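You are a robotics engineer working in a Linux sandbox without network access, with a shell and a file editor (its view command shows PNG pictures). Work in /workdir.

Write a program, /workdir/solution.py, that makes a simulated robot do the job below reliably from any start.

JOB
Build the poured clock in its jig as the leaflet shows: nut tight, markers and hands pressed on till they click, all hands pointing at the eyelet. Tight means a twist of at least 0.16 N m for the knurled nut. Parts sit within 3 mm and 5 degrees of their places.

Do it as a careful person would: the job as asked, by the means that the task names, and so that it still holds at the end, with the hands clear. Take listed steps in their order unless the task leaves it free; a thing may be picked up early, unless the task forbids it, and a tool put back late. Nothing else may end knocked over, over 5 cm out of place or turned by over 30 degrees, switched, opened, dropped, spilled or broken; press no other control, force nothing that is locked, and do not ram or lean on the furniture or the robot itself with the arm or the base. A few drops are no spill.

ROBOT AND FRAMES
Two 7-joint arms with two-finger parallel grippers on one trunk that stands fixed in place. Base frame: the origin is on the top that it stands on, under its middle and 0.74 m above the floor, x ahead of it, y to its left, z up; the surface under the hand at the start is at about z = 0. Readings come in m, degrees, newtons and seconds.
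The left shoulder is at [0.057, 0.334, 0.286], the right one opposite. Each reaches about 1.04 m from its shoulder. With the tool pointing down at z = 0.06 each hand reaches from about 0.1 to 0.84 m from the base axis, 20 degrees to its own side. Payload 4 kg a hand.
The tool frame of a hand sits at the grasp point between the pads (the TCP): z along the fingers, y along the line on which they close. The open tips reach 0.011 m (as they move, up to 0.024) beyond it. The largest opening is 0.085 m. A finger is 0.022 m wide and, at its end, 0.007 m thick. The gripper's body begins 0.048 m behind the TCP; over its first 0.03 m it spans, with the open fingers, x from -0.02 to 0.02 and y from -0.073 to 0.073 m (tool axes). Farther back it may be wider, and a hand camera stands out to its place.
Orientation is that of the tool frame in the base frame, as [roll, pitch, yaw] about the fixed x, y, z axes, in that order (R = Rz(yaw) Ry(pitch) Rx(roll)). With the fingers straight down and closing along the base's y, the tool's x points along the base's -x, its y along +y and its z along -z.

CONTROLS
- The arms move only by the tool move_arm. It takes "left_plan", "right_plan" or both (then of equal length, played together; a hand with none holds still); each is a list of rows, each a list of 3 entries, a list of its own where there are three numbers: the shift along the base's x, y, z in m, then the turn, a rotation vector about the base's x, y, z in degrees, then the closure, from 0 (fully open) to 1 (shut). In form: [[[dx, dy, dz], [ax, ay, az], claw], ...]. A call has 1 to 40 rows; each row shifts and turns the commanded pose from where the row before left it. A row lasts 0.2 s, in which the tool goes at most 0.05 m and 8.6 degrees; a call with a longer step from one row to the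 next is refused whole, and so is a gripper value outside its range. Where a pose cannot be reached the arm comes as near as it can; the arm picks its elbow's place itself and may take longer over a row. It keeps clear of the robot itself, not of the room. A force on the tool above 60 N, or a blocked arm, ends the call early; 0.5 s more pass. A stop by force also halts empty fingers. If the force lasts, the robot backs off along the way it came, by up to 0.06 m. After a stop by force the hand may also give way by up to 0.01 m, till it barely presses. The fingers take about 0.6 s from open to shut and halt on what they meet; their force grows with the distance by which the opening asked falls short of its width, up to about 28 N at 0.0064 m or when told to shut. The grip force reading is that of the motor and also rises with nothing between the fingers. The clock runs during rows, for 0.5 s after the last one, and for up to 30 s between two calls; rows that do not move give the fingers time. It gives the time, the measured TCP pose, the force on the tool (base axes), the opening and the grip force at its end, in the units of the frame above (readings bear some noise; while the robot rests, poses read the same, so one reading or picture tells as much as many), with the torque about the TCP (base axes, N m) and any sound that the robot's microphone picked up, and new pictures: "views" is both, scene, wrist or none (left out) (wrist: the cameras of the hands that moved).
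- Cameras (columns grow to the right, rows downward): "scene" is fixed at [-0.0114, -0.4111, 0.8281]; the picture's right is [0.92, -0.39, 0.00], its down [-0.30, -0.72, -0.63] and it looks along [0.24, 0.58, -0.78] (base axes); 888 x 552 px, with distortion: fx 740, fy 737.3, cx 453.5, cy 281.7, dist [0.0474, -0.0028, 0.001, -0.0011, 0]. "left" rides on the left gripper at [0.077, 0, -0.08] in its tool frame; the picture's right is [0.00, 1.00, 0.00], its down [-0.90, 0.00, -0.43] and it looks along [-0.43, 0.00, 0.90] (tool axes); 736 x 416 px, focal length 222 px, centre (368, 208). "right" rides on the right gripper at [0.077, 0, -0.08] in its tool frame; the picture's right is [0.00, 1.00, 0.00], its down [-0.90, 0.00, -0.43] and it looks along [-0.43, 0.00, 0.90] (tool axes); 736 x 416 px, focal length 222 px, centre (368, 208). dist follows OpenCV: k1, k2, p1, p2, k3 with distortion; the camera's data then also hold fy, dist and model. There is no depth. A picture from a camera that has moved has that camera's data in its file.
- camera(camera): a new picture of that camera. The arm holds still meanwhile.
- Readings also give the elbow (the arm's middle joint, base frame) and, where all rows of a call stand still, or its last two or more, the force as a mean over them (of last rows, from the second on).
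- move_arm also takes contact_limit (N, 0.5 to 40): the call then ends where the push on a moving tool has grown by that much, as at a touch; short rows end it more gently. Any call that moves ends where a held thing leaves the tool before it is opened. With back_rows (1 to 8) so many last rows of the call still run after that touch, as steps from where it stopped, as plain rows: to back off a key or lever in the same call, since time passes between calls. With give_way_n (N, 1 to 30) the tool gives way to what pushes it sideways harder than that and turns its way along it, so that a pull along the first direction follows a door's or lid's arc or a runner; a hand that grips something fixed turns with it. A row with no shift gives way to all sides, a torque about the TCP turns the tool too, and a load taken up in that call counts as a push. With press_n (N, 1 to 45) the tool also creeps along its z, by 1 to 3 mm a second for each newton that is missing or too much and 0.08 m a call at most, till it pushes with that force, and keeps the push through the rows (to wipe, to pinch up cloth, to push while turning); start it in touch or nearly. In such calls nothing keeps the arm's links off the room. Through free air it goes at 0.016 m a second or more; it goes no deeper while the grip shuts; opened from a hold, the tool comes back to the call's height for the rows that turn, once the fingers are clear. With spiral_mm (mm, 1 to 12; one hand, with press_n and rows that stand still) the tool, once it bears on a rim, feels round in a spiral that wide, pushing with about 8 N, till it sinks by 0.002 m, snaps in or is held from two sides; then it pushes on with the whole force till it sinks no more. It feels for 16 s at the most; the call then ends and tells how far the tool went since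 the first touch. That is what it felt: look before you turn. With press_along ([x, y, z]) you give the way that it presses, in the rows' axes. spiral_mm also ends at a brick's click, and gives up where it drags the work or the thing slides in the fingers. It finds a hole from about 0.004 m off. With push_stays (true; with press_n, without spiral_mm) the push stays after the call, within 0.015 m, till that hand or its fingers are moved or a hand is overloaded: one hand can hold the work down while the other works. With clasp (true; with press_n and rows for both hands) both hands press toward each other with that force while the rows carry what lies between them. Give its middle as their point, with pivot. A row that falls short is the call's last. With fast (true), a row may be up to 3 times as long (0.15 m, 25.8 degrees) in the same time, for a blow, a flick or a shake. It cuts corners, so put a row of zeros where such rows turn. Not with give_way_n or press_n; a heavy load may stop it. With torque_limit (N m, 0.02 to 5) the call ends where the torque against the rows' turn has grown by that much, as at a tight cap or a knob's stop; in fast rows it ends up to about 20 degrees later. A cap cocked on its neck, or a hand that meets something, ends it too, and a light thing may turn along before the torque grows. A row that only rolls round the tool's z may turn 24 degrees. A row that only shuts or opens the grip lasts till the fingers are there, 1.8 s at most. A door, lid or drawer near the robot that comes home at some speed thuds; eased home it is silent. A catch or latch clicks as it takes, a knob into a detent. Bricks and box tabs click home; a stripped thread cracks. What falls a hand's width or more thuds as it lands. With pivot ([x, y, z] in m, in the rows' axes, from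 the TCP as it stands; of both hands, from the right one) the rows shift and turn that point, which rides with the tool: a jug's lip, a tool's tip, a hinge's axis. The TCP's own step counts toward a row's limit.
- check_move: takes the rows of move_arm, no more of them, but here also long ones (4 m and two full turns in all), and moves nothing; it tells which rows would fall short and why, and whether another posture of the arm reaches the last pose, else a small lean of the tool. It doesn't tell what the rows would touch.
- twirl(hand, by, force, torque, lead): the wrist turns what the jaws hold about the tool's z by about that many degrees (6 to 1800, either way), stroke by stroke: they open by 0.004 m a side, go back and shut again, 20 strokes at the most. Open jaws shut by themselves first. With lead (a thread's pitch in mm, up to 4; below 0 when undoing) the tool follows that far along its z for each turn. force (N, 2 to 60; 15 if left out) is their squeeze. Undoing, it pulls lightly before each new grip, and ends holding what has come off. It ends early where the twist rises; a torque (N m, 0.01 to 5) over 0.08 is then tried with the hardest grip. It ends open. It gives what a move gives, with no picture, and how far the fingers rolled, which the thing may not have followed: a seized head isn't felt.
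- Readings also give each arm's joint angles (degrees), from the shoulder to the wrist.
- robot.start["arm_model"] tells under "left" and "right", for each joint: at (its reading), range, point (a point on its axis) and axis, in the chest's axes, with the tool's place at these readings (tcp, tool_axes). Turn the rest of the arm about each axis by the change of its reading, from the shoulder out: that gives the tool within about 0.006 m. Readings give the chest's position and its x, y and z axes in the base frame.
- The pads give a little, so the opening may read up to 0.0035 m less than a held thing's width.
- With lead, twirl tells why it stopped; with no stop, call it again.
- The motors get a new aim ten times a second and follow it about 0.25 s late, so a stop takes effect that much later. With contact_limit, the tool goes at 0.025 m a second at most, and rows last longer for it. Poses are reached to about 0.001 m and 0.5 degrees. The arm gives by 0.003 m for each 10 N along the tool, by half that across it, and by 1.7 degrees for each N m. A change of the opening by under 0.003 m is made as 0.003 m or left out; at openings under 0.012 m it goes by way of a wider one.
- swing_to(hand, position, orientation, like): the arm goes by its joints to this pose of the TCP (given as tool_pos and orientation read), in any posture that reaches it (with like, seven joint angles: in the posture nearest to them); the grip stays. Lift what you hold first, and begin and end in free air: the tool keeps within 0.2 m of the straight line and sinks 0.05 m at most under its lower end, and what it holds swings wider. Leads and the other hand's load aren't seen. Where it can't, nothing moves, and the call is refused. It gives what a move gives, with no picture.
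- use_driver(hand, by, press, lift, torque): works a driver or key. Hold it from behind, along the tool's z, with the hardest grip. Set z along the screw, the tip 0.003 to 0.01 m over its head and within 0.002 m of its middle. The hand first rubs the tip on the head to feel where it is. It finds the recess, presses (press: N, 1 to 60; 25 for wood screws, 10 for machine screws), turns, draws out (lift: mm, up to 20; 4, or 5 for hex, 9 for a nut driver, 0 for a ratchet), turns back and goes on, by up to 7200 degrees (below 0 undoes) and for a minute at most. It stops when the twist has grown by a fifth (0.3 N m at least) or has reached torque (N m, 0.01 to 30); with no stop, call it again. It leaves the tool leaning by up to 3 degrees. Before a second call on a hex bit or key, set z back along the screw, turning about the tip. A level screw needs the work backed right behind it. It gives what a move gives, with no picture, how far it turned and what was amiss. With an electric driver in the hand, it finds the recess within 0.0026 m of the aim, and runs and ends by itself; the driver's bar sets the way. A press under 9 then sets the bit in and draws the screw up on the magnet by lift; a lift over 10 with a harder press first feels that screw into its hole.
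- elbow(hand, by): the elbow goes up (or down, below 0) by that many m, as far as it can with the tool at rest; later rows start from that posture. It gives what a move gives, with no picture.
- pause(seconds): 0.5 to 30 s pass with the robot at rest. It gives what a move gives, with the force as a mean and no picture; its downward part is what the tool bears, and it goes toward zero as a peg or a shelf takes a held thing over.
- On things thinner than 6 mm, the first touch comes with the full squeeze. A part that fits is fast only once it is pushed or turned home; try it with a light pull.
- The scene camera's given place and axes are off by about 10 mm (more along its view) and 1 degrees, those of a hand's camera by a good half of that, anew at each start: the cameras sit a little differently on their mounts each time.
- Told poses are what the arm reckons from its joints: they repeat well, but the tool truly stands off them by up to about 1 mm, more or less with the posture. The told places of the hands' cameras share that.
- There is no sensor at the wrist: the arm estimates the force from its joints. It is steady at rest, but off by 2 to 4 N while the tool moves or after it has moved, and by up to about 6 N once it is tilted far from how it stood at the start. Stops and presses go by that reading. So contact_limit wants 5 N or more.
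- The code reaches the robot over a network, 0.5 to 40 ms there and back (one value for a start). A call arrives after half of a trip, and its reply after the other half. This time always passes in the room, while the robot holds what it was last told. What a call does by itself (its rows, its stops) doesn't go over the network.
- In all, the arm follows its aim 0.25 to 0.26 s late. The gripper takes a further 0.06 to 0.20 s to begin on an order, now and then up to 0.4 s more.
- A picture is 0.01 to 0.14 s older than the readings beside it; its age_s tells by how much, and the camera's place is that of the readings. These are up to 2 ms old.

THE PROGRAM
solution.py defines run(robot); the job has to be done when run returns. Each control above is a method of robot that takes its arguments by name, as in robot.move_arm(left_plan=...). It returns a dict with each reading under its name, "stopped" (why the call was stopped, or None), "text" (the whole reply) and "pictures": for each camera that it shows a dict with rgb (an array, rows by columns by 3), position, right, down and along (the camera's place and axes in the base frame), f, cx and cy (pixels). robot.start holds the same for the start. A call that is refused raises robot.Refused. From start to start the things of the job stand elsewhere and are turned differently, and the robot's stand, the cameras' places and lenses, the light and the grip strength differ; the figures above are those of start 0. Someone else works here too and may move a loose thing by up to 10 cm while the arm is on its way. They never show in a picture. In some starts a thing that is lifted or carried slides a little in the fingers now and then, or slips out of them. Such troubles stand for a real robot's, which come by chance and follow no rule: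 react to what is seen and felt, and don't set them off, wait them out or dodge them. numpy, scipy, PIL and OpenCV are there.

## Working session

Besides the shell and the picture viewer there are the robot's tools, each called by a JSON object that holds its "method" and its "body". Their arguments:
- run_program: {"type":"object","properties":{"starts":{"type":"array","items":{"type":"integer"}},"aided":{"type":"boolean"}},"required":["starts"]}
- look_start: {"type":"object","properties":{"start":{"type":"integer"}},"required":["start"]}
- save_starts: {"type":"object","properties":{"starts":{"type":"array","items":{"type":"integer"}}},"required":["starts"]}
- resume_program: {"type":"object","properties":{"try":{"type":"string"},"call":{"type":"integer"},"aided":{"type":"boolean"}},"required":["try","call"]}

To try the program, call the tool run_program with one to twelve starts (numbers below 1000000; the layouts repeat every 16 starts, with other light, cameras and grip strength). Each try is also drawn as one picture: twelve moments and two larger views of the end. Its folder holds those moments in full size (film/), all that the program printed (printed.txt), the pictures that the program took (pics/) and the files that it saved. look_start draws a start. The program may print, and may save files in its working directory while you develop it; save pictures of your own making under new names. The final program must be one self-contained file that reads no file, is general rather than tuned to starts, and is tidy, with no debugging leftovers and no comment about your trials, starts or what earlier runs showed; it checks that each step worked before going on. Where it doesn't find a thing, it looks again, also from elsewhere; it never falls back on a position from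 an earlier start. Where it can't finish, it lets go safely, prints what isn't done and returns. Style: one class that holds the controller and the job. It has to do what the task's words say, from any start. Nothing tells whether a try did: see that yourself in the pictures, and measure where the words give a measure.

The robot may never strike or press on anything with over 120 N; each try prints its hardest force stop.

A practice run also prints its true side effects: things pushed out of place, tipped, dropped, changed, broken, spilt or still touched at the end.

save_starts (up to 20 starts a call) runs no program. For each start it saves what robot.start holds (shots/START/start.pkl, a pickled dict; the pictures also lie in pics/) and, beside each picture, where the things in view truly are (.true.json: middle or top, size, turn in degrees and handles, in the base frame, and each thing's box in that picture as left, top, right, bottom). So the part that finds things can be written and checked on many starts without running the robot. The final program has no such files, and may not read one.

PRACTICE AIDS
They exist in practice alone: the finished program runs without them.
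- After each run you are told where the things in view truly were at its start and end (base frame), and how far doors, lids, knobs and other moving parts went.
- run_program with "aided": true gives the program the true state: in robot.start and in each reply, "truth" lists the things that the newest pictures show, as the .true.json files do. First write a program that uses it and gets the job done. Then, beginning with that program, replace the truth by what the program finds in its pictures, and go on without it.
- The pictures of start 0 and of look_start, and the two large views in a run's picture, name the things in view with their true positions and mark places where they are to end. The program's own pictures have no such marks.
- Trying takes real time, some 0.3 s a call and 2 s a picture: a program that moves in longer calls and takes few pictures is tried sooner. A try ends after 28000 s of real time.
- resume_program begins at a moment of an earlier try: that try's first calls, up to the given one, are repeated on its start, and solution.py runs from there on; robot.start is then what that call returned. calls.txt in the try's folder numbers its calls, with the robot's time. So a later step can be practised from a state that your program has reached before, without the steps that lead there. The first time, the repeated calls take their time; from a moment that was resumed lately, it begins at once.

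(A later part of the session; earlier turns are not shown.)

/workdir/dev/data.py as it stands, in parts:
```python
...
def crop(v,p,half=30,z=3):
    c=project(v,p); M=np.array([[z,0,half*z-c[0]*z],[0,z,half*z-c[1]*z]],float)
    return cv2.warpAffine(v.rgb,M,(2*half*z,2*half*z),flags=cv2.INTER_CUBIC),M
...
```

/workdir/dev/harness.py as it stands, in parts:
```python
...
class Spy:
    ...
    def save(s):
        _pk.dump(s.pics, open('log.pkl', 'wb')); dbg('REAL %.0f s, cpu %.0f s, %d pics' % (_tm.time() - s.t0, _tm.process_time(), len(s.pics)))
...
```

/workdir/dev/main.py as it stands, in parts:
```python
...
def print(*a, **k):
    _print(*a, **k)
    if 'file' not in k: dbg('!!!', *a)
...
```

```bash
cd /workdir && sed -n 331,660p src/f_robot.py; cat dev/main.py dev/harness.py dev/ed.py lg.py
```

```text
        return [self.option(hand, pose, 60, width + slack, room, cost + bad_luck(pose), use=use, width=width)
                for use, cost, pose, width in grips_for(thing, self.rack_heading) for hand in HANDS]

    def pick(self, thing):
        """Takes hold of a thing after a close look at it, and lifts it; returns the grasp."""
        doubted = None
        for _ in range(4):
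            grasp = self.go_over_best(self.grasps(thing))
            seen = self.confirm(thing, self.look(grasp.hand))
            if seen or doubted and apart(place_of(doubted), place_of(thing)) < 4:
                break
            self.forget(thing)
            doubted, thing = thing, self.seek(thing.part, place_of(thing))
        else:
            raise RuntimeError(f"a {thing.part.name} is not where it was seen")
        hand, part, seen = grasp.hand, thing.part, seen or thing
        goal = seen.pose @ np.linalg.inv(thing.pose) @ grasp.pose
        thing.pose = seen.pose
        self.failed.append(goal)
        self.move(hand, backed(goal, 22))
        if not self.move(hand, goal, 4, contact_limit=6):
            if np.linalg.norm(self.pose(hand)[:3, 3] - goal[:3, 3]) > 2.5:
                raise RuntimeError(f"the fingers met something beside the {part.name}")
            self.move(hand, backed(self.aim[hand], 0.6))
        grip = np.linalg.inv(self.pose(hand)) @ seen.pose
        grip[1, 3] -= apply(grip, UP * 7.5 if part.kind == "marker" else np.zeros(3))[1]
        self.set_grip(hand, part.width - 4 if part is RUBBER else 0)
        if abs(self.width(hand) - grasp.width) > 2.5:
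            self.set_grip(hand, grasp.opening)
            raise RuntimeError(f"the fingers missed the {part.name}")
        self.failed.pop()
        self.forget(thing)
        self.load[hand] = SimpleNamespace(part=part, grip=grip, width=self.width(hand), rest=on_the_table(thing))
        self.back_off(hand)
        return grasp

    def release(self, hand):
        """Lets go and backs off; returns the part where it was left."""
        load = self.load[hand]
        left = SimpleNamespace(part=load.part, pose=self.pose(hand) @ load.grip, views=[])
        self.load[hand] = None
        self.set_grip(hand, load.width + 9)
        self.back_off(hand)
        return left

    def set_down(self, hand):
        """Puts the load on a free spot of the table that is easy to reach; returns it as a loose thing."""
        load, room = self.load[hand], self.room(ahead=True)
        free = ndimage.distance_transform_edt(room[..., 0] < 5) * BENCH_CELL
        needed = 20 + max(np.linalg.norm(body.corners, axis=1).max() for body in load.part.solids)

        def bother(spot):
            return (sum(max(0, abs(apart(spot, self.arms[arm].shoulder) - 470) - 160) for arm in (hand, "right")) / 15
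                    + apart(spot, self.aim[hand][:3, 3]) / 200 - min(look_up(free, spot), needed + 25) / 12)

        spots = grid_over((120, -500), (self.leaflet - 70, 400), 20).reshape(-1, 3)
        spots = sorted(spots[look_up(free, spots) > needed], key=bother)[:8]
        rests = [frame(spot, rot("z", turn)) @ load.rest for spot in spots for turn in range(0, 360, 30)]
        choice = self.go_over_best([self.option(hand, rest @ np.linalg.inv(load.grip), 40, load.width + 9, room,
                                                bother(rest[:3, 3]), rest=rest) for rest in rests])
        self.move(hand, shifted(choice.pose, 8 * UP))
        self.move(hand, shifted(choice.pose, -3 * UP), 2, contact_limit=5)
        thing = self.release(hand)
        thing.pose = choice.rest
        self.loose.append(thing)
        return thing

    def hand_over(self, giver):
        """The other hand takes the marker, held by its peg, by the head; returns that hand."""
        taker, load = OTHER[giver], self.load[giver]
        heading, meeting = -90 * SIDE[taker], np.array([400, self.clock[1, 3] + 140, 200])
        taking = frame(meeting, tool_axes(heading, 90) @ rot("z", 180)) @ frame(UP * -fingertip(load.part.width))
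        grip = frame(UP * (fingertip(load.part.width) + load.part.tips), rot("x", 180))
        givings = [taking @ grip @ frame(np.zeros(3), rot("z", turn)) @ np.linalg.inv(load.grip)
                   for turn in range(0, 360, 2)]
        giving = max(givings, key=lambda pose: pose[2, 0] - pose[2, 2])
        self.go_over_best([self.option(giver, giving, 0, 0)])
        self.go_over_best([self.option(taker, taking, 50, 34)], alone=False)
        taking = self.pose(giver) @ np.linalg.inv(giving) @ taking
        self.move(taker, backed(taking, 15))
        if not self.move(taker, taking, 3, contact_limit=6):
            self.move(taker, backed(self.aim[taker], 2))
        self.set_grip(taker, 0)
        if abs(self.width(taker) - load.part.width) > 2.5:
            self.set_grip(taker, 34)
            raise RuntimeError(f"the {taker} hand missed the {load.part.name}")
        self.load[taker] = SimpleNamespace(part=load.part, grip=grip, width=self.width(taker), rest=np.eye(4))
        self.release(giver)
        return taker

    def rearrange(self, grasp):
        """Stands or lays a marker that was taken in a grip unfit for mounting where it is easier to take."""
        return self.set_down(self.hand_over(grasp.hand) if grasp.use == "pass" else grasp.hand)

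    def fetch(self, part):
        """Returns the hand that holds such a part, gripped fit for mounting."""
        for _ in range(5):
            things = [thing for thing in self.loose if thing.part is part] or [self.seek(part)]
            grasp = self.pick(min(things, key=lambda thing: apart(place_of(thing), self.clock[:3, 3])))
            if grasp.use == "mount":
                return grasp.hand
            self.rearrange(grasp)
        raise RuntimeError(f"no good grip on a {part.name}")

    def recover(self):
        """After a mishap: frees the hands, sets down what they hold and looks for what they lost."""
        lost = []
        for hand in HANDS:
            if self.load[hand] and not self.holds(hand):
                lost.append((self.load[hand].part, self.pose(hand)[:3, 3]))
                self.load[hand] = None
            self.aim[hand] = self.pose(hand)
            if not self.parked(hand):
                self.back_off(hand, 50)
        for hand in HANDS:
            if self.load[hand]:
                self.set_down(hand)
        for part, near in lost:
            self.seek(part, near)

    def attempt(self, step, *arguments):
        for tries_left in reversed(range(5)):
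            try:
                return step(*arguments)
            except RuntimeError as mishap:
                if not tries_left:
                    raise
                print(f"Trying again: {mishap}.")
                self.recover()

    # ------------------------------------------------------------ the job

    def line_up(self, hand, place, turns, above):
        """Carries the load over its seat and lines it up from one look at both; returns the tool's pose there."""
        load = self.load[hand]
        seats = [self.clock @ frame(place + UP * load.part.seat, rot("z", turn)) for turn in turns]
        room = self.room()
        choice = self.go_over_best([self.option(hand, seat @ np.linalg.inv(load.grip), above - load.part.seat,
                                                load.width + 9, room, seat=seat) for seat in seats])
        view = self.look(hand)
        held, anchor = self.load_seen(hand, view), refine([view], self.anchor.part, self.anchor.pose)
        load.grip = np.linalg.inv(self.pose(hand)) @ held.pose
        return anchor.pose @ np.linalg.inv(self.anchor.pose) @ choice.seat @ np.linalg.inv(load.grip)

    def slip_on(self, hand, goal, first, slack):
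        """Lowers the load from the first height to within slack of the goal, trying round about where it catches."""
        self.move(hand, backed(goal, first), 15)
        for offset in [np.zeros(2), *circle(0.9, count=6), *circle(1.8, count=8)]:
            trial = shifted(goal, np.r_[offset, 0])
            if offset.any():
                self.move(hand, at_height(self.aim[hand], self.aim[hand][2, 3] + 1.5))
                self.move(hand, at_height(trial, self.aim[hand][2, 3]))
            short = self.feel_down(hand, trial)
            if not self.holds(hand):
                break
            if short < slack:
                return trial
        raise RuntimeError(f"the {self.load[hand].part.name} does not go on")

    def check_seated(self, hand, left):
        """Looks at a part that was just let go; it counts as built if it lies at its seat."""
        seen = identify([self.look(hand)], left.part, [at_height(left.pose, left.part.seat)], 2.5)
        if seen.quality < SURE or apart(place_of(seen), self.clock[:3, 3]) > 4:
            self.loose.append(left)
            raise RuntimeError(f"the {left.part.name} does not sit right")
        self.built.append(seen)

    def tidy_markers(self):
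        """Stands all markers upright where they can be taken once the face is in the jig."""
        for _ in range(30):
            awkward = [thing for thing in self.loose if thing.part.kind == "marker" and not any(
                grasp.use == "mount" and grasp.cost < 4.5 for grasp in self.grasps(thing, ahead=True))]
            if not awkward:
                return
            self.rearrange(self.pick(awkward[0]))

    def mount_movement(self):
        hand = self.fetch(MOVEMENT)
        self.slip_on(hand, self.line_up(hand, np.zeros(3), range(0, 360, 90), 70), 10, 2.5)
        self.check_seated(hand, self.release(hand))

    def mount_washer(self, part):
        hand = self.fetch(part)
        self.slip_on(hand, self.line_up(hand, np.zeros(3), range(0, 360, 30), 95), 86 - part.seat, 4.5)
        self.check_seated(hand, self.release(hand))

    def carry_face(self, hold, poses, **options):
        return self.follow({hand: [pose @ hold[hand] for pose in poses] for hand in HANDS}, **options)

    def reach_round_face(self, face, seat):
        """Brings both hands over the face's rim in a way that also lets them set it on its seat."""
        room, ways = self.room(face), []
        for angle in range(0, 360, 10):
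            for flips in ((0, 0), (180, 180), (180, 0)):
                options = [self.option(hand, pose @ hold, 60, CRADLE_OPENING, room) for pose in (face.pose, seat)
                           for hand, hold in cradle(angle, flips, -4).items()]
                across = abs(wrap(bearing(options[0].pose[:3, 3] - options[1].pose[:3, 3]) - 90)) / 60
                ways.append((sum(option.cost for option in options) + across ** 2, angle, flips, options[:2]))
        above = [at_height(pose, 100) for pose in (face.pose, seat)]
        carry = [face.pose, *between(*above, 30), seat]
        for cost, angle, flips, options in sorted(ways, key=lambda way: way[0])[:12]:
            if cost == np.inf:
                break
            with suppress(RuntimeError):
                self.go_over_best(options[:1])
                self.go_over_best(options[1:], alone=False)
                if self.reachable({hand: [pose @ hold for pose in carry]
                                   for hand, hold in cradle(angle, flips, 0).items()}):
                    return angle, flips
        raise RuntimeError("the face is out of reach")

    def mount_face(self):
        face = next((thing for thing in self.loose if thing.part is FACE), None) or self.seek(FACE)
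        seat = at_height(self.clock, FACE.seat)
        way = self.reach_round_face(face, seat)
        seen = identify([self.look(hand) for hand in HANDS], FACE, [face.pose])
        if seen.quality < SURE:
            self.forget(face)
            self.seek(FACE, place_of(face))
            raise RuntimeError("the face was not where it had been")
        loose, tight = cradle(*way, -4), cradle(*way, 6)
        self.carry_face(loose, between(at_height(seen.pose, seen.pose[2, 3] + 60), seen.pose, 12))
        for squeeze in (0, 2, 4, 6):
            self.carry_face(cradle(*way, squeeze), [seen.pose])
        lifted, over = at_height(seen.pose, 100), at_height(seat, 100)
        self.carry_face(tight, between(seen.pose, lifted, 7) + between(lifted, over, 18, least=8)
                        + between(over, at_height(over, 88), 6))
        over = at_height(over, 88)
        self.forget(face)
        if apart(*(self.pose(hand)[:3, 3] for hand in HANDS)) < apart(*(hold[:3, 3] for hold in tight.values())) + 5:
            self.seek(FACE, seat[:3, 3])
            raise RuntimeError("the face left the hands")
        held = refine([self.look(hand) for hand in HANDS], FACE, over, (3, 3, 2, 1.5, 1.5, 5), wide=(8, 5))
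        correction = np.linalg.inv(held.pose if held.quality > SURE else over) @ over
        correction = frame(correction[:3, 3], rot("z", bearing(correction[:3, 0])))
        self.carry_face(tight, [pose @ correction for pose in [over] * 2 + between(over, at_height(seat, 52), 4)])
        self.carry_face(tight, [pose @ correction for pose in between(at_height(seat, 52), at_height(seat, 43), 2)],
                        contact_limit=6)
        self.carry_face(loose, [seat @ correction] * 2 + between(seat, at_height(seat, 110), 15))
        placed = identify([self.look(hand) for hand in HANDS], FACE, [seat], loose=(3, 3, 3, 2, 2, 5))
        if placed.quality < SURE or abs(placed.pose[2, 3] - FACE.seat) > 2 or placed.pose[2, 2] < np.cos(np.radians(2)):
            self.loose.append(placed)
            raise RuntimeError("the face does not sit right")
        self.anchor = refine(placed.views, FACE, seat)
        self.clock = at_height(self.anchor.pose, 0)
        self.built.append(self.anchor)

    def roll(self, hand, angle, step, **options):
        """Turns the tool about its own axis, clockwise if above 0; tells how far it turned and if it got to the end."""
        start, count = self.aim[hand], int(np.ceil(max(1, abs(angle) / step)))
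        done = self.follow({hand: [turned(start, -angle * n / count) for n in range(1, count + 1)]}, **options)
        return wrap(heading_of(start) - heading_of(self.pose(hand)) - angle / 2) + angle / 2, done

    def mount_nut(self):
        """Sets the nut on the thread and screws it down, stroke by stroke, till two strokes in a row meet the torque."""
        hand = self.fetch(NUT)
        goal = self.slip_on(hand, self.line_up(hand, np.zeros(3), range(0, 360, 30), 95), 86 - NUT.seat, 8)
        width, self.load[hand] = self.load[hand].width, None
        easiest = bearing(self.arms[hand].shoulder - goal[:3, 3])
        self.move(hand, backed(self.aim[hand], -1))
        total, stops = 0.0, 0
        for _ in range(40):
            stroke = max(45, wrap(heading_of(self.aim[hand]) - easiest) + STROKE / 2)
            went, free = self.roll(hand, stroke, 24 if total < 4.5 * 360 else 12, torque_limit=NUT_TORQUE)
            total += went
            stops = stops + 1 if not free and total > 4 * 360 else 0
            self.set_grip(hand, width + 9)
            if stops == 2:
                self.back_off(hand)
                self.built.append(SimpleNamespace(part=NUT, pose=at_height(self.clock, NUT.seat)))
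                return
            self.move(hand, frame(goal[:3, 3] + 0.7 * UP, self.aim[hand][:3, :3]))
            self.roll(hand, 30 * round((wrap(heading_of(self.aim[hand]) - easiest) - STROKE / 2) / 30), 24)
            self.set_grip(hand, 0)
            if abs(self.width(hand) - width) > 2.5:
                raise RuntimeError("the nut left the fingers")
        raise RuntimeError("the nut does not get tight")

    def press_home(self, hand, goal):
        """Pushes the load on, harder each time, till it clicks."""
        self.clicked = False
        for force in (18, 23, 28):
            self.move(hand, backed(goal, -force / STIFFNESS), 1.5)
            if self.clicked:
                break
        self.move(hand, self.pose(hand), 3)
        if not self.clicked:
            raise RuntimeError(f"the {self.load[hand].part.name} does not click")

    def mount_marker(self, hour):
        hand = self.fetch(SMALL if hour % 3 else LARGE)
        goal = self.line_up(hand, HOURS[hour], range(0, 360, 20), 72)
        self.press_home(hand, self.slip_on(hand, goal, 8, 3.8))
        self.built.append(self.release(hand))

    def mount_hand(self, part):
        hand = self.fetch(part)
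        goal = self.line_up(hand, np.zeros(3), [0], 95)
        self.press_home(hand, self.slip_on(hand, goal, 86 - part.seat, 3.5))
        self.built.append(self.release(hand))

    def steps(self):
        return ([("finding the kit", self.take_bearings), ("standing the markers up", self.tidy_markers),
                 ("movement", self.mount_movement), ("rubber washer", self.mount_washer, RUBBER),
                 ("face", self.mount_face), ("steel washer", self.mount_washer, STEEL), ("nut", self.mount_nut)]
                + [(f"marker {hour or 12}", self.mount_marker, hour)
                   for hour in sorted(range(12), key=lambda hour: hour % 3 > 0)]
                + [(part.name, self.mount_hand, part) for part in (HOUR_HAND, MINUTE_HAND, SECOND_HAND)])

    def run(self):
        steps = self.steps()
        try:
            while steps:
                self.attempt(*steps[0][1:])
                steps.pop(0)
            print("The clock is built.")
        except RuntimeError as mishap:
            print(f"Gave up: {mishap}. Not done: {', '.join(step[0] for step in steps)}.")
        for hand in HANDS:
            with suppress(RuntimeError):
                self.park(hand)

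def _wrap(name, after):
    f = getattr(ClockBuilder, name)
    def g(self, *a, **k):
        r = f(self, *a, **k)
        try: after(self, r, *a, **k)
        except Exception: dbg('WRAPERR', _tb.format_exc()[-300:])
        return r
    setattr(ClockBuilder, name, g)
def _desc(t):
    return '%s %s ax%s yaw%.1f q%.2f' % (t.part.name, place_of(t), np.round(t.pose[:3, 2], 1), bearing(t.pose[:3, 0]), getattr(t, 'quality', 0))
def _true(self, t):
    T = [u for u in self.robot.truth or [] if t.part.name.split()[0] in u['name']]
    if not T: return ''
    u = min(T, key=lambda u: apart(np.array(u['centre']) * 1000, place_of(t)))
    return 'TRUE %s tilt%s yaw%s' % (np.array(u['centre']) * 1000, u['tilt'], u['yaw'])
_wrap('take_stock', lambda s, r, v: [dbg('  * jig', _desc(s.jig), 'leaflet %.0f' % s.leaflet, {h: (c.offset, c.mount[:3, 3]) for h, c in s.cameras.items()})] + [dbg('  * stock', _desc(t)) for t in s.loose])
_wrap('confirm', lambda s, r, t, v: dbg('  * confirm', _desc(t), '->', r and (place_of(r) - place_of(t), round(r.quality, 2)), _true(s, t)))
_wrap('load_seen', lambda s, r, h, v: dbg('  * held', r.part.name, 'd', (np.linalg.inv(s.pose(h)) @ r.pose)[:3, 3] - s.load[h].grip[:3, 3], 'dyaw %.1f q%.2f' % (wrap(bearing(r.pose[:3, 0]) - bearing((s.pose(h) @ s.load[h].grip)[:3, 0])), r.quality), 'at', apply(r.pose, UP * r.part.top / 2), _true(s, r)))
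_wrap('feel_down', lambda s, r, h, g, *a: dbg('  * short %.1f' % r, a, s.clicked))
_wrap('go_over_best', lambda s, r, o, **k: dbg('  * over', r.hand, getattr(r, 'use', ''), r.pose[:3, 3], 'h%.0f lean%.0f cost%.1f' % (heading_of(r.pose), np.degrees(np.arccos(-r.pose[2, 2] * 0.999999)), r.cost)))
_wrap('seek', lambda s, r, *a: dbg('  * seek', _desc(r), _true(s, r)))
_wrap('check_seated', lambda s, r, *a: dbg('  * seated', _desc(s.built[-1]), _true(s, s.built[-1])))
_wrap('line_up', lambda s, r, *a: dbg('  * lineup shift', (r[:3, 3] - s.aim[a[0]][:3, 3])[:2], 'meas-aim', s.pose(a[0])[:3, 3] - s.aim[a[0]][:3, 3]))
_lu = {}
_wrap('line_up', lambda s, r, *a: _lu.update(goal=r))
_wrap('press_home', lambda s, r, h, g: dbg('  * home', h, s.load[h].part.name, 'tool-goal(tool axes)', (np.linalg.inv(_lu['goal']) @ s.pose(h))[:3, 3], 'base', s.pose(h)[:3, 3] - _lu['goal'][:3, 3]))
_ident = identify
def identify(views, part, *a, **k):
    r = _ident(views, part, *a, **k)
    if part.kind in ('face', 'jig') and r.quality > 0.25: dbg('  * ident', _desc(r), 'tilt %.1f' % np.degrees(np.arccos(min(1, r.pose[2, 2]))))
    return r
_refine = refine
def refine(views, part, pose, *a, **k):
    r = _refine(views, part, pose, *a, **k)
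    if k.get('wide'): dbg('  * wide', _desc(r), 'moved', r.pose[:3, 3] - pose[:3, 3])
    return r
_print = print
def print(*a, **k):
    _print(*a, **k)
    if 'file' not in k: dbg('!!!', *a)
def dev_main(robot):
    import os
    if os.path.exists('/workdir/dev/resume.txt'):
        src, n = open('/workdir/dev/resume.txt').read().split()
        d = _pk.load(open('/workdir/runs/%s/state%s.pkl' % (src, n), 'rb'))
        parts = {(p.name, len(p.solids)): p for p in globals().values() if isinstance(p, SimpleNamespace) and hasattr(p, 'solids')}
        b = ClockBuilder.__new__(ClockBuilder); b.__dict__.update(d); b.robot = robot
        for t in b.loose + b.built + [b.jig, b.anchor]: t.part = parts[t.part.name, len(t.part.solids)]
        first = int(n)
    else:
        b = ClockBuilder(robot); first = 0
    steps = b.steps()[first:]
    last = int(os.environ.get('LAST', open('/workdir/dev/last.txt').read() if os.path.exists('/workdir/dev/last.txt') else 99))
    def marked(i, name, f):
        def g(*a):
            if g.fresh:
                g.fresh = False
                dbg('==== step %d %s after call %d t=%.0f' % (i, name, robot.n, robot.st.get('time', 0)))
                if i:
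                    for t in b.loose + b.built + [b.jig, b.anchor]:
                        for v in getattr(t, 'views', []): v.maps = {}
                    if i in (1, 2, 4, 5, 7, 19): _pk.dump({k: v for k, v in b.__dict__.items() if k not in ('robot', 'steps')}, open('state%d.pkl' % i, 'wb'))
            return f(*a)
        g.fresh = True
        return g
    b.steps = lambda: [(s[0], marked(i + first, s[0], s[1]), *s[2:]) for i, s in enumerate(steps) if i + first <= last]
    b.run()
    _pk.dump(b.cameras, open('cal.pkl', 'wb'))


# ======== DEV HARNESS
import pickle as _pk, time as _tm, traceback as _tb
np.set_printoptions(precision=1, suppress=True, linewidth=200)
_F = open('dbg.txt', 'w')
def dbg(*a): print(*a, file=_F, flush=True)
class Spy:
    def __init__(s, robot):
        s.r = robot; s.start = robot.start; s.Refused = robot.Refused; s.n = 0; s.st = robot.start; s.pics = []; s.truth = robot.start.get('truth'); s.t0 = _tm.time()
    def __getattr__(s, name):
        def call(**kw):
            s.n += 1
            try: r = getattr(s.r, name)(**kw)
            except s.Refused as e:
                dbg('#%d' % s.n, name, 'REFUSED', str(e)[:200]); raise
            if 'time' in r: s.st = r
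            if r.get('truth'): s.truth = r['truth']
            if name == 'camera':
                h = kw['camera']; p = {k: v for k, v in r['pictures'][h].items() if k != 'rgb'}
                p.update(n=s.n, hand=h, truth=r.get('truth'), st={k: v for k, v in s.st.items() if k not in ('pictures', 'text', 'truth', 'arm_model')})
                s.pics.append(p); dbg('#%d cam %s' % (s.n, h[0]))
            elif name == 'check_move':
                if 'every row' not in r['text']: dbg('#%d check' % s.n, r['text'][:230].replace('\n', ' | '))
            else:
                hs = [h for h in HANDS if h + '_plan' in kw or kw.get('hand') == h]
                ex = [l[:110] for l in r['text'].split('\n') if not l.startswith(('time', 'left', 'right', 'chest'))]
                opt = {k: v for k, v in kw.items() if not k.endswith('_plan') and k not in ('hand', 'position', 'orientation', 'like')}
                dbg('#%d t%.0f' % (s.n, r['time']), name[:5], *['%s %s %s w%.1f F%s q%s' % (h[0], np.array(r[h + '_tool_pos']) * 1000, np.round(r[h + '_orientation']).astype(int), r[h + '_grip_width'] * 1000, np.array(r[h + '_ft_force']), np.round(r[h + '_joint angles']).astype(int)) for h in hs], opt or '', ex or '')
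            return r
        return call
    def save(s):
        _pk.dump(s.pics, open('log.pkl', 'wb')); dbg('REAL %.0f s, cpu %.0f s, %d pics' % (_tm.time() - s.t0, _tm.process_time(), len(s.pics)))
def run(robot):
    spy = Spy(robot)
    try: dev_main(spy)
    except Exception:
        dbg(_tb.format_exc()); print(_tb.format_exc()[-600:])
    spy.save()
A,B,C,D,E,F=['/workdir/src/'+n for n in ('a_head.py','b_camera.py','c_shapes.py','d_find.py','e_grasps.py','f_robot.py')]
def sub(p, old, new):
    s=open(p).read(); assert s.count(old)==1, (p, old[:60], s.count(old)); open(p,'w').write(s.replace(old,new))
def cut(p, a, b, new):
    """replace from marker a up to (not including) marker b; b None = end"""
    s=open(p).read(); assert s.count(a)==1,(a,s.count(a)); i=s.index(a); j=len(s) if b is None else s.index(b,i+1); open(p,'w').write(s[:i]+new+s[j:])
#!/usr/bin/env python
"""lg.py RUN FROM TO [-q]: log lines between call numbers; lg.py RUN : steps and mishaps"""
import sys,re,glob
r=sys.argv[1]; d=glob.glob('/workdir/runs/%s*'%r.replace('_','_start') if 'start' not in r else '/workdir/runs/'+r)
d=sorted(d,key=len)[0]
L=open(d+'/dbg.txt').read().split('\n'); n=0
a,b=(int(sys.argv[2]),int(sys.argv[3])) if len(sys.argv)>3 else (None,None)
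for l in L:
    m=re.match(r'#(\d+)',l)
    if m: n=int(m.group(1))
    if a is None:
        if l.startswith('!!!') or l.startswith(('REAL','Trace')) or 'Error' in l: print(n,l[:130])
        elif l.startswith('===='): print(l[10:].replace('after call','@'),end=' | ')
    elif a<=n<=b:
        if '-q' not in sys.argv: l=re.sub(r' q\[[^]]*\]','',l)
        if '-s' in sys.argv and m: continue
        l=re.sub(r'stopped in row (\d+) \((\w)\w+ hand\): ',r'STOP\1\2 ',l).replace('the force on the tool changed by as much as','F').replace('np.float64','').replace('move_ ','').replace("'contact_limit'",'cl')
        print(re.sub(r' +',' ',l)[:190])
```

View /workdir/start0/pics/000_scene.png

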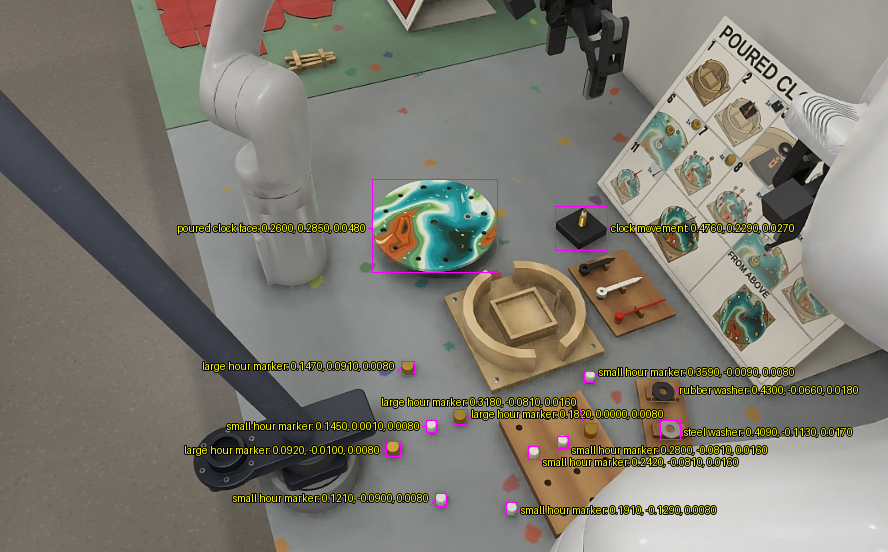

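```bash
cd /workdir && ls runs | tail -20; for s in 0 1 2 3 4; do ./lg.py 025_$s; echo; done; ./lg.py 025_0 484 500
```

```text
019_start126
019_start127
020_start0
020_start7
021_start0
021_start7
022_start0
022_start7
023_start7
024_start0
024_start1
024_start2
024_start3
024_start4
025_start0
025_start1
025_start2
025_start3
025_start4
026_start2
0 finding the kit @ 0 t=0 | 1 standing the markers up @ 85 t=101 | 2 movement @ 85 t=101 | 3 rubber washer @ 100 t=148 | 4 face @ 115 t=167 | 5 steel washer @ 136 t=195 | 6 nut @ 158 t=225 | 7 marker 12 @ 262 t=375 | 8 marker 3 @ 278 t=396 | 9 marker 6 @ 297 t=424 | 10 marker 9 @ 314 t=443 | 11 marker 1 @ 439 t=610 | 12 marker 2 @ 455 t=629 | 13 marker 4 @ 471 t=647 | 14 marker 5 @ 487 t=666 | 494 !!! Trying again: the fingers missed the small marker.
15 marker 7 @ 550 t=750 | 604 !!! Trying again: the small marker does not go on.
665 !!! Trying again: the small marker does not go on.
16 marker 8 @ 703 t=897 | 17 marker 10 @ 719 t=916 | 18 marker 11 @ 741 t=942 | 750 !!! Trying again: the small marker left the fingers.
19 hour hand @ 788 t=992 | 20 minute hand @ 813 t=1018 | 21 second hand @ 838 t=1044 | 863 !!! The clock is built.
865 REAL 1213 s, cpu 127 s, 127 pics

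0 finding the kit @ 0 t=0 | 1 standing the markers up @ 85 t=110 | 2 movement @ 98 t=157 | 3 rubber washer @ 113 t=176 | 4 face @ 128 t=194 | 5 steel washer @ 150 t=224 | 6 nut @ 167 t=246 | 7 marker 12 @ 278 t=408 | 8 marker 3 @ 294 t=428 | 9 marker 6 @ 327 t=471 | 10 marker 9 @ 365 t=493 | 372 !!! Trying again: the fingers missed the large marker.
395 !!! Trying again: the fingers missed the large marker.
11 marker 1 @ 482 t=623 | 12 marker 2 @ 498 t=642 | 13 marker 4 @ 514 t=659 | 14 marker 5 @ 530 t=678 | 15 marker 7 @ 546 t=697 | 16 marker 8 @ 562 t=714 | 17 marker 10 @ 578 t=734 | 18 marker 11 @ 642 t=802 | 696 !!! Trying again: the small marker does not go on.
19 hour hand @ 719 t=880 | 20 minute hand @ 735 t=899 | 21 second hand @ 784 t=946 | 800 !!! The clock is built.
802 REAL 1147 s, cpu 97 s, 109 pics

0 finding the kit @ 0 t=0 | 1 standing the markers up @ 89 t=108 | 98 !!! Trying again: the small marker left the fingers.
118 !!! Trying again: the fingers missed the small marker.
128 !!! Trying again: the small marker left the fingers.
278 !!! Trying again: a small marker is not where it was seen.
286 !!! Gave up: the fingers missed the small marker. Not done: standing the markers up, movement, rubber washer, face, steel washer, 
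289 REAL 461 s, cpu 99 s, 82 pics

0 finding the kit @ 0 t=0 | 1 standing the markers up @ 85 t=99 | 94 !!! Trying again: the fingers met something beside the small marker.
104 !!! Trying again: the fingers met something beside the small marker.
114 !!! Trying again: the fingers met something beside the small marker.
124 !!! Trying again: the fingers met something beside the small marker.
131 !!! Gave up: a place is out of reach. Not done: standing the markers up, movement, rubber washer, face, steel washer, nut, marker 
133 REAL 253 s, cpu 54 s, 31 pics

0 finding the kit @ 0 t=0 | 1 standing the markers up @ 85 t=101 | 2 movement @ 109 t=169 | 3 rubber washer @ 126 t=193 | 4 face @ 141 t=211 | 5 steel washer @ 161 t=235 | 170 !!! Trying again: the fingers missed the steel washer.
194 !!! Trying again: the fingers missed the steel washer.
202 !!! Trying again: the fingers missed the steel washer.
211 !!! Trying again: the fingers missed the steel washer.
217 !!! Gave up: the fingers met something beside the steel washer. Not done: steel washer, nut, marker 12, marker 3, marker 6, marker
219 REAL 344 s, cpu 50 s, 50 pics

#484 t662 r [277.8 35.7 80.8] [-180 0 140] w12.6 F[-1.3 -3.4 18.1] ['heard: snap']
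#485 t663 r [277.9 35.7 80.8] [-180 0 140] w12.6 F[-0.5 0.3 0.4] 
 * home right small marker tool-goal(tool axes) [0.2 0.5 0.5] base [ 0.2 0.5 -0.5]
#486 t664 r [277.8 35.7 80.8] [-180 0 140] w21.1 F[-0.5 0.5 -0.1] 
#487 t666 r [278.3 35.7 141.4] [-180 0 140] w21.1 F[-1.4 -1.1 -0.6] 
==== step 14 marker 5 after call 487 t=666
#489 t668 r [143.8 -0.2 92.9] [-180 0 135] w21.1 F[-1.7 0.5 1.2] 
 * over right mount [144.7 0.4 31.8] h-45 lean0 cost0.3
#490 cam r
 * confirm small marker [144.7 0.4 10. ] ax[0. 0. 1.] yaw-0.1 q0.58 -> (array([-1.1, 0.8, -0. ]), (0.7)) TRUE [145. 1. 8.] tilt0 yaw3.0
#491 t669 r [143. 1.2 55.8] [-180 0 135] w21.1 F[-2. -0.1 1. ] 
#492 t671 r [143.5 1.5 33.2] [-180 0 135] w21.1 F[-2.4 -0.5 0.9] {cl: 6} 
#493 t672 r [143.4 1.5 33.2] [-180 0 135] w0.0 F[-2.4 -0.6 0.9] 
#494 t673 r [143.4 1.5 33.1] [-180 0 135] w20.7 F[-2.4 -0.4 1.2] 
!!! Trying again: the fingers missed the small marker.
#495 t674 r [143.9 1.2 83.3] [-180 0 135] w20.7 F[-1.1 0.5 -0.3] 
#497 t676 r [143.4 1. 93.7] [180 0 165] w20.7 F[-1.2 0.5 2. ] 
 * over right mount [143.5 1.1 31.8] h-15 lean0 cost0.4
#498 cam r
 * confirm small marker [143.5 1.1 10. ] ax[-0. 0. 1.] yaw-0.1 q0.58 -> None TRUE [119. -37. 6.] tilt90 yaw-31.0
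#500 t679 r [143.8 0.8 141.2] [ 180 0 -164] w85.1 F[-1.3 -0.3 0.4] 
 * over right [143.5 1.1 140. ] h16 lean0 cost0.2
```

```bash
cd /workdir && ./lg.py 025_1 365 374; echo ....; ./lg.py 025_1 386 397; echo ....; ./lg.py 025_0 314 440 -s | head -40; ls runs/025_start0 runs/025_start0/pics | head -30
```

```text
#365 t493 l [241.5 -51.6 138.9] [ 180 0 -165] w24.7 F[ 0.2 0. -0.6] 
==== step 10 marker 9 after call 365 t=493
#367 t495 l [ 15.6 -167.2 90.8] [-180 0 -165] w24.7 F[ 0.3 0.1 -0.1] 
 * over left mount [ 16.7 -166.9 31.7] h15 lean0 cost0.0
#368 cam l
 * confirm large marker [ 16.7 -166.9 10. ] ax[-0. 0. 1.] yaw-0.1 q0.63 -> (array([-0.6, -0.2, 0. ]), (0.6)) TRUE [ 17. -168. 8.] tilt0 yaw-137.0
#369 t497 l [ 15.5 -168.6 53.4] [-180 0 -165] w24.7 F[-0.7 0.1 0.5] 
#370 t499 l [ 15.4 -168.2 30.7] [-180 0 -165] w24.7 F[0.8 0.8 0.5] {cl: 6} 
#371 t500 l [ 15.4 -168.1 30.7] [-180 0 -165] w0.0 F[0. 0.7 0.5] 
#372 t501 l [ 15.4 -168. 31.7] [-180 0 -165] w24.7 F[-0.1 1. -0.1] 
!!! Trying again: the fingers missed the large marker.
#373 t502 l [ 15.8 -167.8 81.4] [-180 0 -165] w24.7 F[ 0.7 -0.6 -1.4] 
....
#387 t515 l [ 15.5 -168.9 139.1] [180 0 25] w85.2 F[0.8 0.3 0.5] 
 * over left [ 16.1 -167.1 140. ] h-155 lean0 cost0.6
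#388 cam l
 * seek large marker [ 50.5 -209.4 9. ] ax[-0.7 0.2 0.7] yaw159.7 q0.47 TRUE [ 50. -209. 7.] tilt43 yaw-138.0
#390 t524 l [ -1.7 -191.8 69.1] [-180 -45 -20] w24.7 F[ 0.7 -0.8 1.2] 
 * over left mount [ 39.4 -205.3 27.9] h-200 lean45 cost1.5
#391 cam l
 * confirm large marker [ 50.5 -209.4 9. ] ax[-0.7 0.2 0.7] yaw159.7 q0.47 -> (array([ 0.5, -0.7, 0. ]), (0.35)) TRUE [ 50. -209. 7.] tilt43 yaw-138.0
#392 t525 l [ 24.6 -202. 43.4] [-180 -45 -21] w24.7 F[-0.8 -0.3 1.2] 
#393 t527 l [ 39.2 -206.8 27.5] [-180 -45 -21] w24.7 F[-0.9 -0.6 1. ] {cl: 6} 
#394 t528 l [ 39.1 -206.8 27.7] [-180 -45 -21] w18.0 F[-0.8 -0.9 0.9] 
#395 t529 l [ 39.1 -206.8 27.6] [-180 -45 -21] w24.5 F[-0.8 -0.8 1. ] 
!!! Trying again: the fingers missed the large marker.
#396 t531 l [ 5.3 -194.4 63.1] [-180 -45 -21] w24.5 F[ 1.3 -1.4 0.9] 
....
==== step 10 marker 9 after call 314 t=443
 * over right mount [91.8 -9.8 31.7] h-30 lean0 cost0.4
 * confirm large marker [91.8 -9.8 10. ] ax[-0. 0. 1.] yaw0.0 q0.64 -> None TRUE [ 92. -10. 8.] tilt0 yaw-142.0
 * over right [ 91.8 -9.8 140. ] h24 lean0 cost0.3
 * over right [ 91.8 -9.8 140. ] h-56 lean0 cost0.1
 * over right [ 91.8 -9.8 140. ] h-136 lean0 cost0.4
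 * over right [ 91.8 -9.8 140. ] h-216 lean0 cost0.7
 * over right [ 380. -480. 260.] h-210 lean0 cost0.0
 * over left [330. 480. 260.] h-120 lean0 cost0.0
 * over right [ 91.8 -9.6 140. ] h-216 lean0 cost0.2
 * over right [ 91.8 -9.6 140. ] h-136 lean0 cost0.4
 * over right [ 91.8 -9.6 140. ] h-56 lean0 cost0.6
 * over right [ 91.8 -9.6 140. ] h24 lean0 cost0.4
 * over right [ 521.5 -439.3 140. ] h-73 lean0 cost0.4
 * over right [ 521.5 -439.3 140. ] h-153 lean0 cost0.6
 * over right [ 521.5 -439.3 140. ] h-233 lean0 cost0.3
 * over right [ 521.5 -439.3 140. ] h47 lean0 cost0.2
 * seek large marker [91.8 -9.6 10. ] ax[0. 0. 1.] yaw-0.4 q0.65 TRUE [ 92. -10. 8.] tilt0 yaw-142.0
 * over right mount [91.8 -9.6 31.7] h30 lean0 cost0.4
 * confirm large marker [91.8 -9.6 10. ] ax[0. 0. 1.] yaw-0.4 q0.65 -> (array([-0.9, -0.3, 0. ]), (0.54)) TRUE [ 92. -10. 8.] tilt0 yaw-142.0
 * over right [314.8 174.3 80.4] h-10 lean0 cost0.1
 * held large marker d [ 0.7 -0. 0. ] dyaw 0.0 q0.41 at [314.1 174.5 79.8] TRUE [316. 174. 79.] tilt0 yaw180.0
 * lineup shift [-0.1 -1. ] meas-aim [0.1 0. 0.2]
 * short 2.2 () True
 * home right large marker tool-goal(tool axes) [ 1. -0. 0.4] base [-1. 0.2 -0.4]
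==== step 11 marker 1 after call 439 t=610
runs/025_start0:
cal.pkl
calls.txt
dbg.txt
film
film.png
log.pkl
pics
printed.txt
solution.py
state1.pkl
state19.pkl
state2.pkl
state4.pkl
state5.pkl
state7.pkl

runs/025_start0/pics:
000_left.json
000_left.png
000_right.json
000_right.png
000_scene.json
000_scene.png
006_right.json
006_right.png
009_right.json
009_right.png
013_right.json
013_right.png
```

```bash
cd /workdir && sed -n 366,374p runs/025_start1/calls.txt | cut -c1-400; cat dev/x2.py | head -60; cat dev/base1.py | head -70
```

```text
366 492.7 s check_move
367 495.4 s move_arm
368 495.5 s camera
369 497.0 s move_arm
370 498.8 s move_arm
371 499.7 s move_arm
372 500.8 s move_arm
373 502.1 s move_arm
374 502.3 s check_move
def tidy(self):
    thing = [t for t in self.loose if t.part is SMALL and t.pose[2, 2] < -0.9][0]
    hand = 'left'; self.park('right')
    self.opening[hand] = 85
    p = place_of(thing) * [1, 1, 0]
    # close side picture
    cam = frame(p + [0, 0, 10], tool_axes(100, -35))
    self.travel(hand, shifted(frame(p + [0, 0, 50], tool_axes(100, -30)), -25 * toward(100))); v = self.look(hand)
    im = cv2.resize(np.clip(v.rgb, 0, 255).astype(np.uint8), None, fx=6, fy=6, interpolation=cv2.INTER_CUBIC)
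    c = (project(v, p + 7 * UP) * 6).astype(int); cv2.imwrite('side.png', im[max(0, c[1] - 200):c[1] + 200, c[0] - 200:c[0] + 200, ::-1])
    self.opening[hand] = 14
    g = grip_pose(p, 75, 5)
    self.travel(hand, shifted(g, 70 * UP)); s = self.confirm(thing, self.look(hand)); p = place_of(s) * [1, 1, 0]; g = grip_pose(p, 75, 5)
    def rep(tag): dbg('  * exp', tag, 'tipz %.1f' % (self.pose(hand)[2, 3] - g[2, 3]), 'w%.1f' % self.width(hand), np.array(self.state[hand + '_ft_force']))
    self.move(hand, shifted(g, 25 * UP)); self.set_grip(hand, 0); self.move(hand, shifted(g, 10 * UP), 1, contact_limit=5); rep('top')
    self.move(hand, shifted(g, 25 * UP)); self.set_grip(hand, 8.5); rep('open'); self.move(hand, shifted(g, 5 * UP), 1, contact_limit=5); rep('shoulder')
    self.move(hand, backed(self.aim[hand], 0.8)); rep('backed'); self.set_grip(hand, 0); rep('closed'); self.follow({hand: [self.aim[hand]] * 5}); rep('wait')
    for z in (8.0, 10.5, 11.5, 12.5, 13.5):
        self.set_grip(hand, 20); self.move(hand, shifted(g, 25 * UP)); self.move(hand, shifted(g, z * UP), 3); rep('at %.1f' % z)
        self.set_grip(hand, 0); rep('  closed'); self.follow({hand: [self.aim[hand]] * 5}); rep('  wait')
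    self.set_grip(hand, 20); self.back_off(hand); self.look(hand)
ClockBuilder.tidy_markers = tidy
import numpy as np, pickle, os, time, cv2
from scipy.spatial.transform import Rotation as Rot
np.set_printoptions(precision=2,suppress=True,linewidth=160)
def Rz(d): return Rot.from_euler('z',d,degrees=True).as_matrix()
def Ry(d): return Rot.from_euler('y',d,degrees=True).as_matrix()
def Rx(d): return Rot.from_euler('x',d,degrees=True).as_matrix()
DOWN=np.diag([-1.,1.,-1.])
CAM=np.array([77.,0,-80]); ALONG=np.array([-0.429,0,0.9033])
def A(*x): return np.array(x,float)
def tip(w): return 10.8+0.955*(np.sqrt(57.12**2-(w/2-4.9)**2)-43)
import builtins
_f=open('dbg.txt','w')
def print(*a): builtins.print(*a,file=_f,flush=True)
class B:
    def __init__(s,robot):
        s.r=robot; s.st=robot.start; s.log=[]; s.n=0
        s.claw={h:max(0,1-s.st[h+'_grip_width']/0.085) for h in('left','right')}
        s.cmd={h:s.pose(h) for h in('left','right')}
    def call(s,name,**kw):
        s.n+=1; r=getattr(s.r,name)(**kw)
        if 'time' in r: s.st=r
        return r
    def pose(s,h):
        return np.array(s.st[h+'_tool_pos'])*1000,Rot.from_euler('xyz',s.st[h+'_orientation'],degrees=True).as_matrix()
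    def sync(s,h): s.cmd[h]=s.pose(h)
    def rep(s,h,tag=''):
        p,R=s.pose(h);st=s.st
        extra=[l for l in st['text'].split('\n') if not l.startswith(('time','left','right','chest'))]
        print(s.n,tag,h[0],p,'e',p-s.cmd[h][0],'w',st[h+'_grip_width'],'F',st[h+'_ft_force'],'T',st[h+'_wrist_torque'],[e[:230].replace('; the commanded pose now lies on the row\'s line, as far along as the tool got','') for e in extra] or '')
    def rows(s,h,p,R,step,n=None):
        p0,R0=s.cmd[h]
        d=(p-p0)/1000; w=Rot.from_matrix(R@R0.T).as_rotvec(degrees=True)
        n=n or int(max(1,np.ceil(np.linalg.norm(d)*1000/step),np.ceil(np.linalg.norm(w)/8)))
        s.cmd[h]=(p,R)
        return [[list(d/n),list(w/n),s.claw[h]]]*n
    def go(s,h,p=None,R=None,w=None,step=40,tag='',**kw):
        p=s.cmd[h][0] if p is None else np.array(p,float); R=s.cmd[h][1] if R is None else R
        if w is not None: s.claw[h]=1-w/85
        s.call('move_arm',**{h+'_plan':s.rows(h,p,R,step)},**kw); s.rep(h,tag)
        if s.st['stopped'] or 'press_n' in kw: s.sync(h)
        return s.st
    def by(s,h,d,**kw): return s.go(h,s.cmd[h][0]+d,**kw)
    def fine(s,h,p,R=None):
        p=np.array(p,float)
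        s.go(h,p+[0,0,9],R)
        s.go(h,p+[0,0,6])
        for z in(3,0):
            e=s.pose(h)[0]-s.cmd[h][0]
            s.go(h,p+[0,0,z]-e)
        print('   fine err',s.pose(h)[0]-p)
    def look(s,h,tag=''):
        st=s.call('camera',camera=h)
        pic=dict(st['pictures'][h]); 
        pic['st']={k:v for k,v in s.st.items() if k!='pictures'}; pic['tag']=tag; pic['truth']=st.get('truth'); pic['hand']=h
        s.log.append(pic)
        return pic
    def truth(s,pic,*names):
        for t in pic['truth'] or []:
            if any(n in t['name'] for n in names): print('   TRUE',{k:v for k,v in t.items() if k!='box'})
    def aim(s,target,R,dist):
        return np.array(target)-R@ALONG*dist-R@CAM
    def save(s):
        pickle.dump(s.log,open('log.pkl','wb'))

    def both(s,pl,Rl,pr,Rr,step=20,tag='',**kw):
        n=max(int(np.ceil(max(np.linalg.norm(p-s.cmd[h][0])/step,np.degrees(Rot.from_matrix(R@s.cmd[h][1].T).magnitude())/5,1))) for h,p,R in(('left',pl,Rl),('right',pr,Rr)))
        s.call('move_arm',left_plan=s.rows('left',pl,Rl,step,n),right_plan=s.rows('right',pr,Rr,step,n),**kw)
        s.rep('left',tag);s.rep('right',tag)
        if s.st['stopped'] or 'press_n' in kw: s.sync('left');s.sync('right')
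```

```bash
cd /workdir && cat > solution.py <<'EOF'
import numpy as np
def run(robot):
    f = open('dbg.txt', 'w')
    def look(tag):
        r = robot.camera(camera='left')
        print(tag, [(t['name'][:5], np.round(np.array(t['centre']) * 1000), t['tilt']) for t in r['truth'] if 'marker' in t['name'] and t['centre'][0] < 0.12], file=f, flush=True)
    look('before')
    for w in (20, 17, 12, 0):
        r = robot.move_arm(left_plan=[[[0, 0, 0], [0, 0, 0], 1 - w / 85]])
        print(w, r['left_grip_width'], r['left_gripper_force'], file=f)
        look('after')
EOF
```

```text
(no output)
```

{"method": "resume_program", "body": {"try": "025_start1", "call": 370, "aided": true}}

```text
start 1: the program ran to its end; ended at 503 s after 9 calls; force stops 0; side effects: none; picture: runs/027_start1/film.png
truly, at the start (base frame, m): clock movement middle [0.407, 0.206, 0.027], turned 92.0 degrees; poured clock face middle [0.244, 0.195, 0.048], turned -71.0 degrees; rubber washer middle [0.411, -0.21, 0.018], turned -62.0 degrees; steel washer middle [0.435, -0.256, 0.017], turned -62.0 degrees; large hour marker middle [0.164, -0.228, 0.008], turned 53.0 degrees; small hour marker middle [0.18, -0.031, 0.008], turned 12.0 degrees; small hour marker middle [0.318, -0.269, 0.016], turned -90.0 degrees; large hour marker middle [0.017, -0.168, 0.008], turned -137.0 degrees; small hour marker middle [0.467, -0.103, 0.008], turned 142.0 degrees; small hour marker middle [0.142, -0.144, 0.008], turned -131.0 degrees; large hour marker middle [0.28, -0.269, 0.016], turned -90.0 degrees; small hour marker middle [0.304, -0.336, 0.008], turned 15.0 degrees; small hour marker middle [0.191, -0.147, 0.008], turned -128.0 degrees; large hour marker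 middle [0.189, -0.084, 0.008], turned 138.0 degrees; small hour marker middle [0.242, -0.269, 0.016], turned -90.0 degrees; small hour marker middle [0.092, -0.186, 0.008], turned 157.0 degrees
truly, at the end (base frame, m): clock movement middle [0.316, -0.05, 0.055], turned -180.0 degrees; poured clock face middle [0.315, -0.05, 0.05], turned -89.0 degrees; steel washer middle [0.316, -0.051, 0.054], turned -121.0 degrees; large hour marker middle [0.241, -0.052, 0.055], turned 52.0 degrees; small hour marker middle [0.18, -0.031, 0.008], turned 12.0 degrees; small hour marker middle [0.318, -0.267, 0.016], turned -90.0 degrees; large hour marker middle [0.05, -0.209, 0.007], turned -138.0 degrees; small hour marker middle [0.467, -0.103, 0.008], turned 142.0 degrees; small hour marker middle [0.142, -0.144, 0.008], turned -131.0 degrees; large hour marker middle [0.317, -0.124, 0.055], turned -69.0 degrees; small hour marker middle [0.441, -0.14, 0.008], turned -15.0 degrees; small hour marker middle [0.191, -0.147, 0.008], turned -128.0 degrees; large hour marker middle [0.389, -0.049, 0.055], turned 117.0 degrees; small hour marker middle [0.242, -0.267, 0.016], turned -89.0 degrees; knurled nut middle [0.316, -0.05, 0.058], turned -19.0 degrees; hour hand middle [0.453, 0.06, 0.017], turned -90.0 degrees
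```

```bash
cd /workdir && cat runs/027_start1/dbg.txt; ls runs/027_start1/pics | tail; python -c "
from PIL import Image
import glob
a=Image.open('runs/025_start1/pics/368_left.png').crop((218,100,518,416)).resize((600,632))
fs=sorted(glob.glob('runs/027_start1/pics/*left.png'))
b=Image.open(fs[1] if len(fs)>5 else fs[0]).crop((168,100,568,416)).resize((800,632))
im=Image.new('RGB',(1400,632)); im.paste(a,(0,0)); im.paste(b,(600,0)); im.save('v/a.png'); print(fs)"
```

```text
before [('large', array([  50., -209.,    7.]), 43), ('small', array([  92., -186.,    8.]), 0)]
20 0.0197 0.2
after [('large', array([  50., -209.,    7.]), 43), ('small', array([  92., -186.,    8.]), 0)]
17 0.0168 0.2
after [('large', array([  50., -209.,    7.]), 43), ('small', array([  92., -186.,    8.]), 0)]
12 0.0115 0.1
after [('large', array([  50., -209.,    7.]), 43), ('small', array([  92., -186.,    8.]), 0)]
0 0.0 20.7
after [('large', array([  50., -209.,    7.]), 43), ('small', array([  92., -186.,    8.]), 0)]
411_left.json
411_left.png
413_left.json
413_left.png
415_left.json
415_left.png
417_left.json
417_left.png
419_left.json
419_left.png
['runs/027_start1/pics/411_left.png', 'runs/027_start1/pics/413_left.png', 'runs/027_start1/pics/415_left.png', 'runs/027_start1/pics/417_left.png', 'runs/027_start1/pics/419_left.png']
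```

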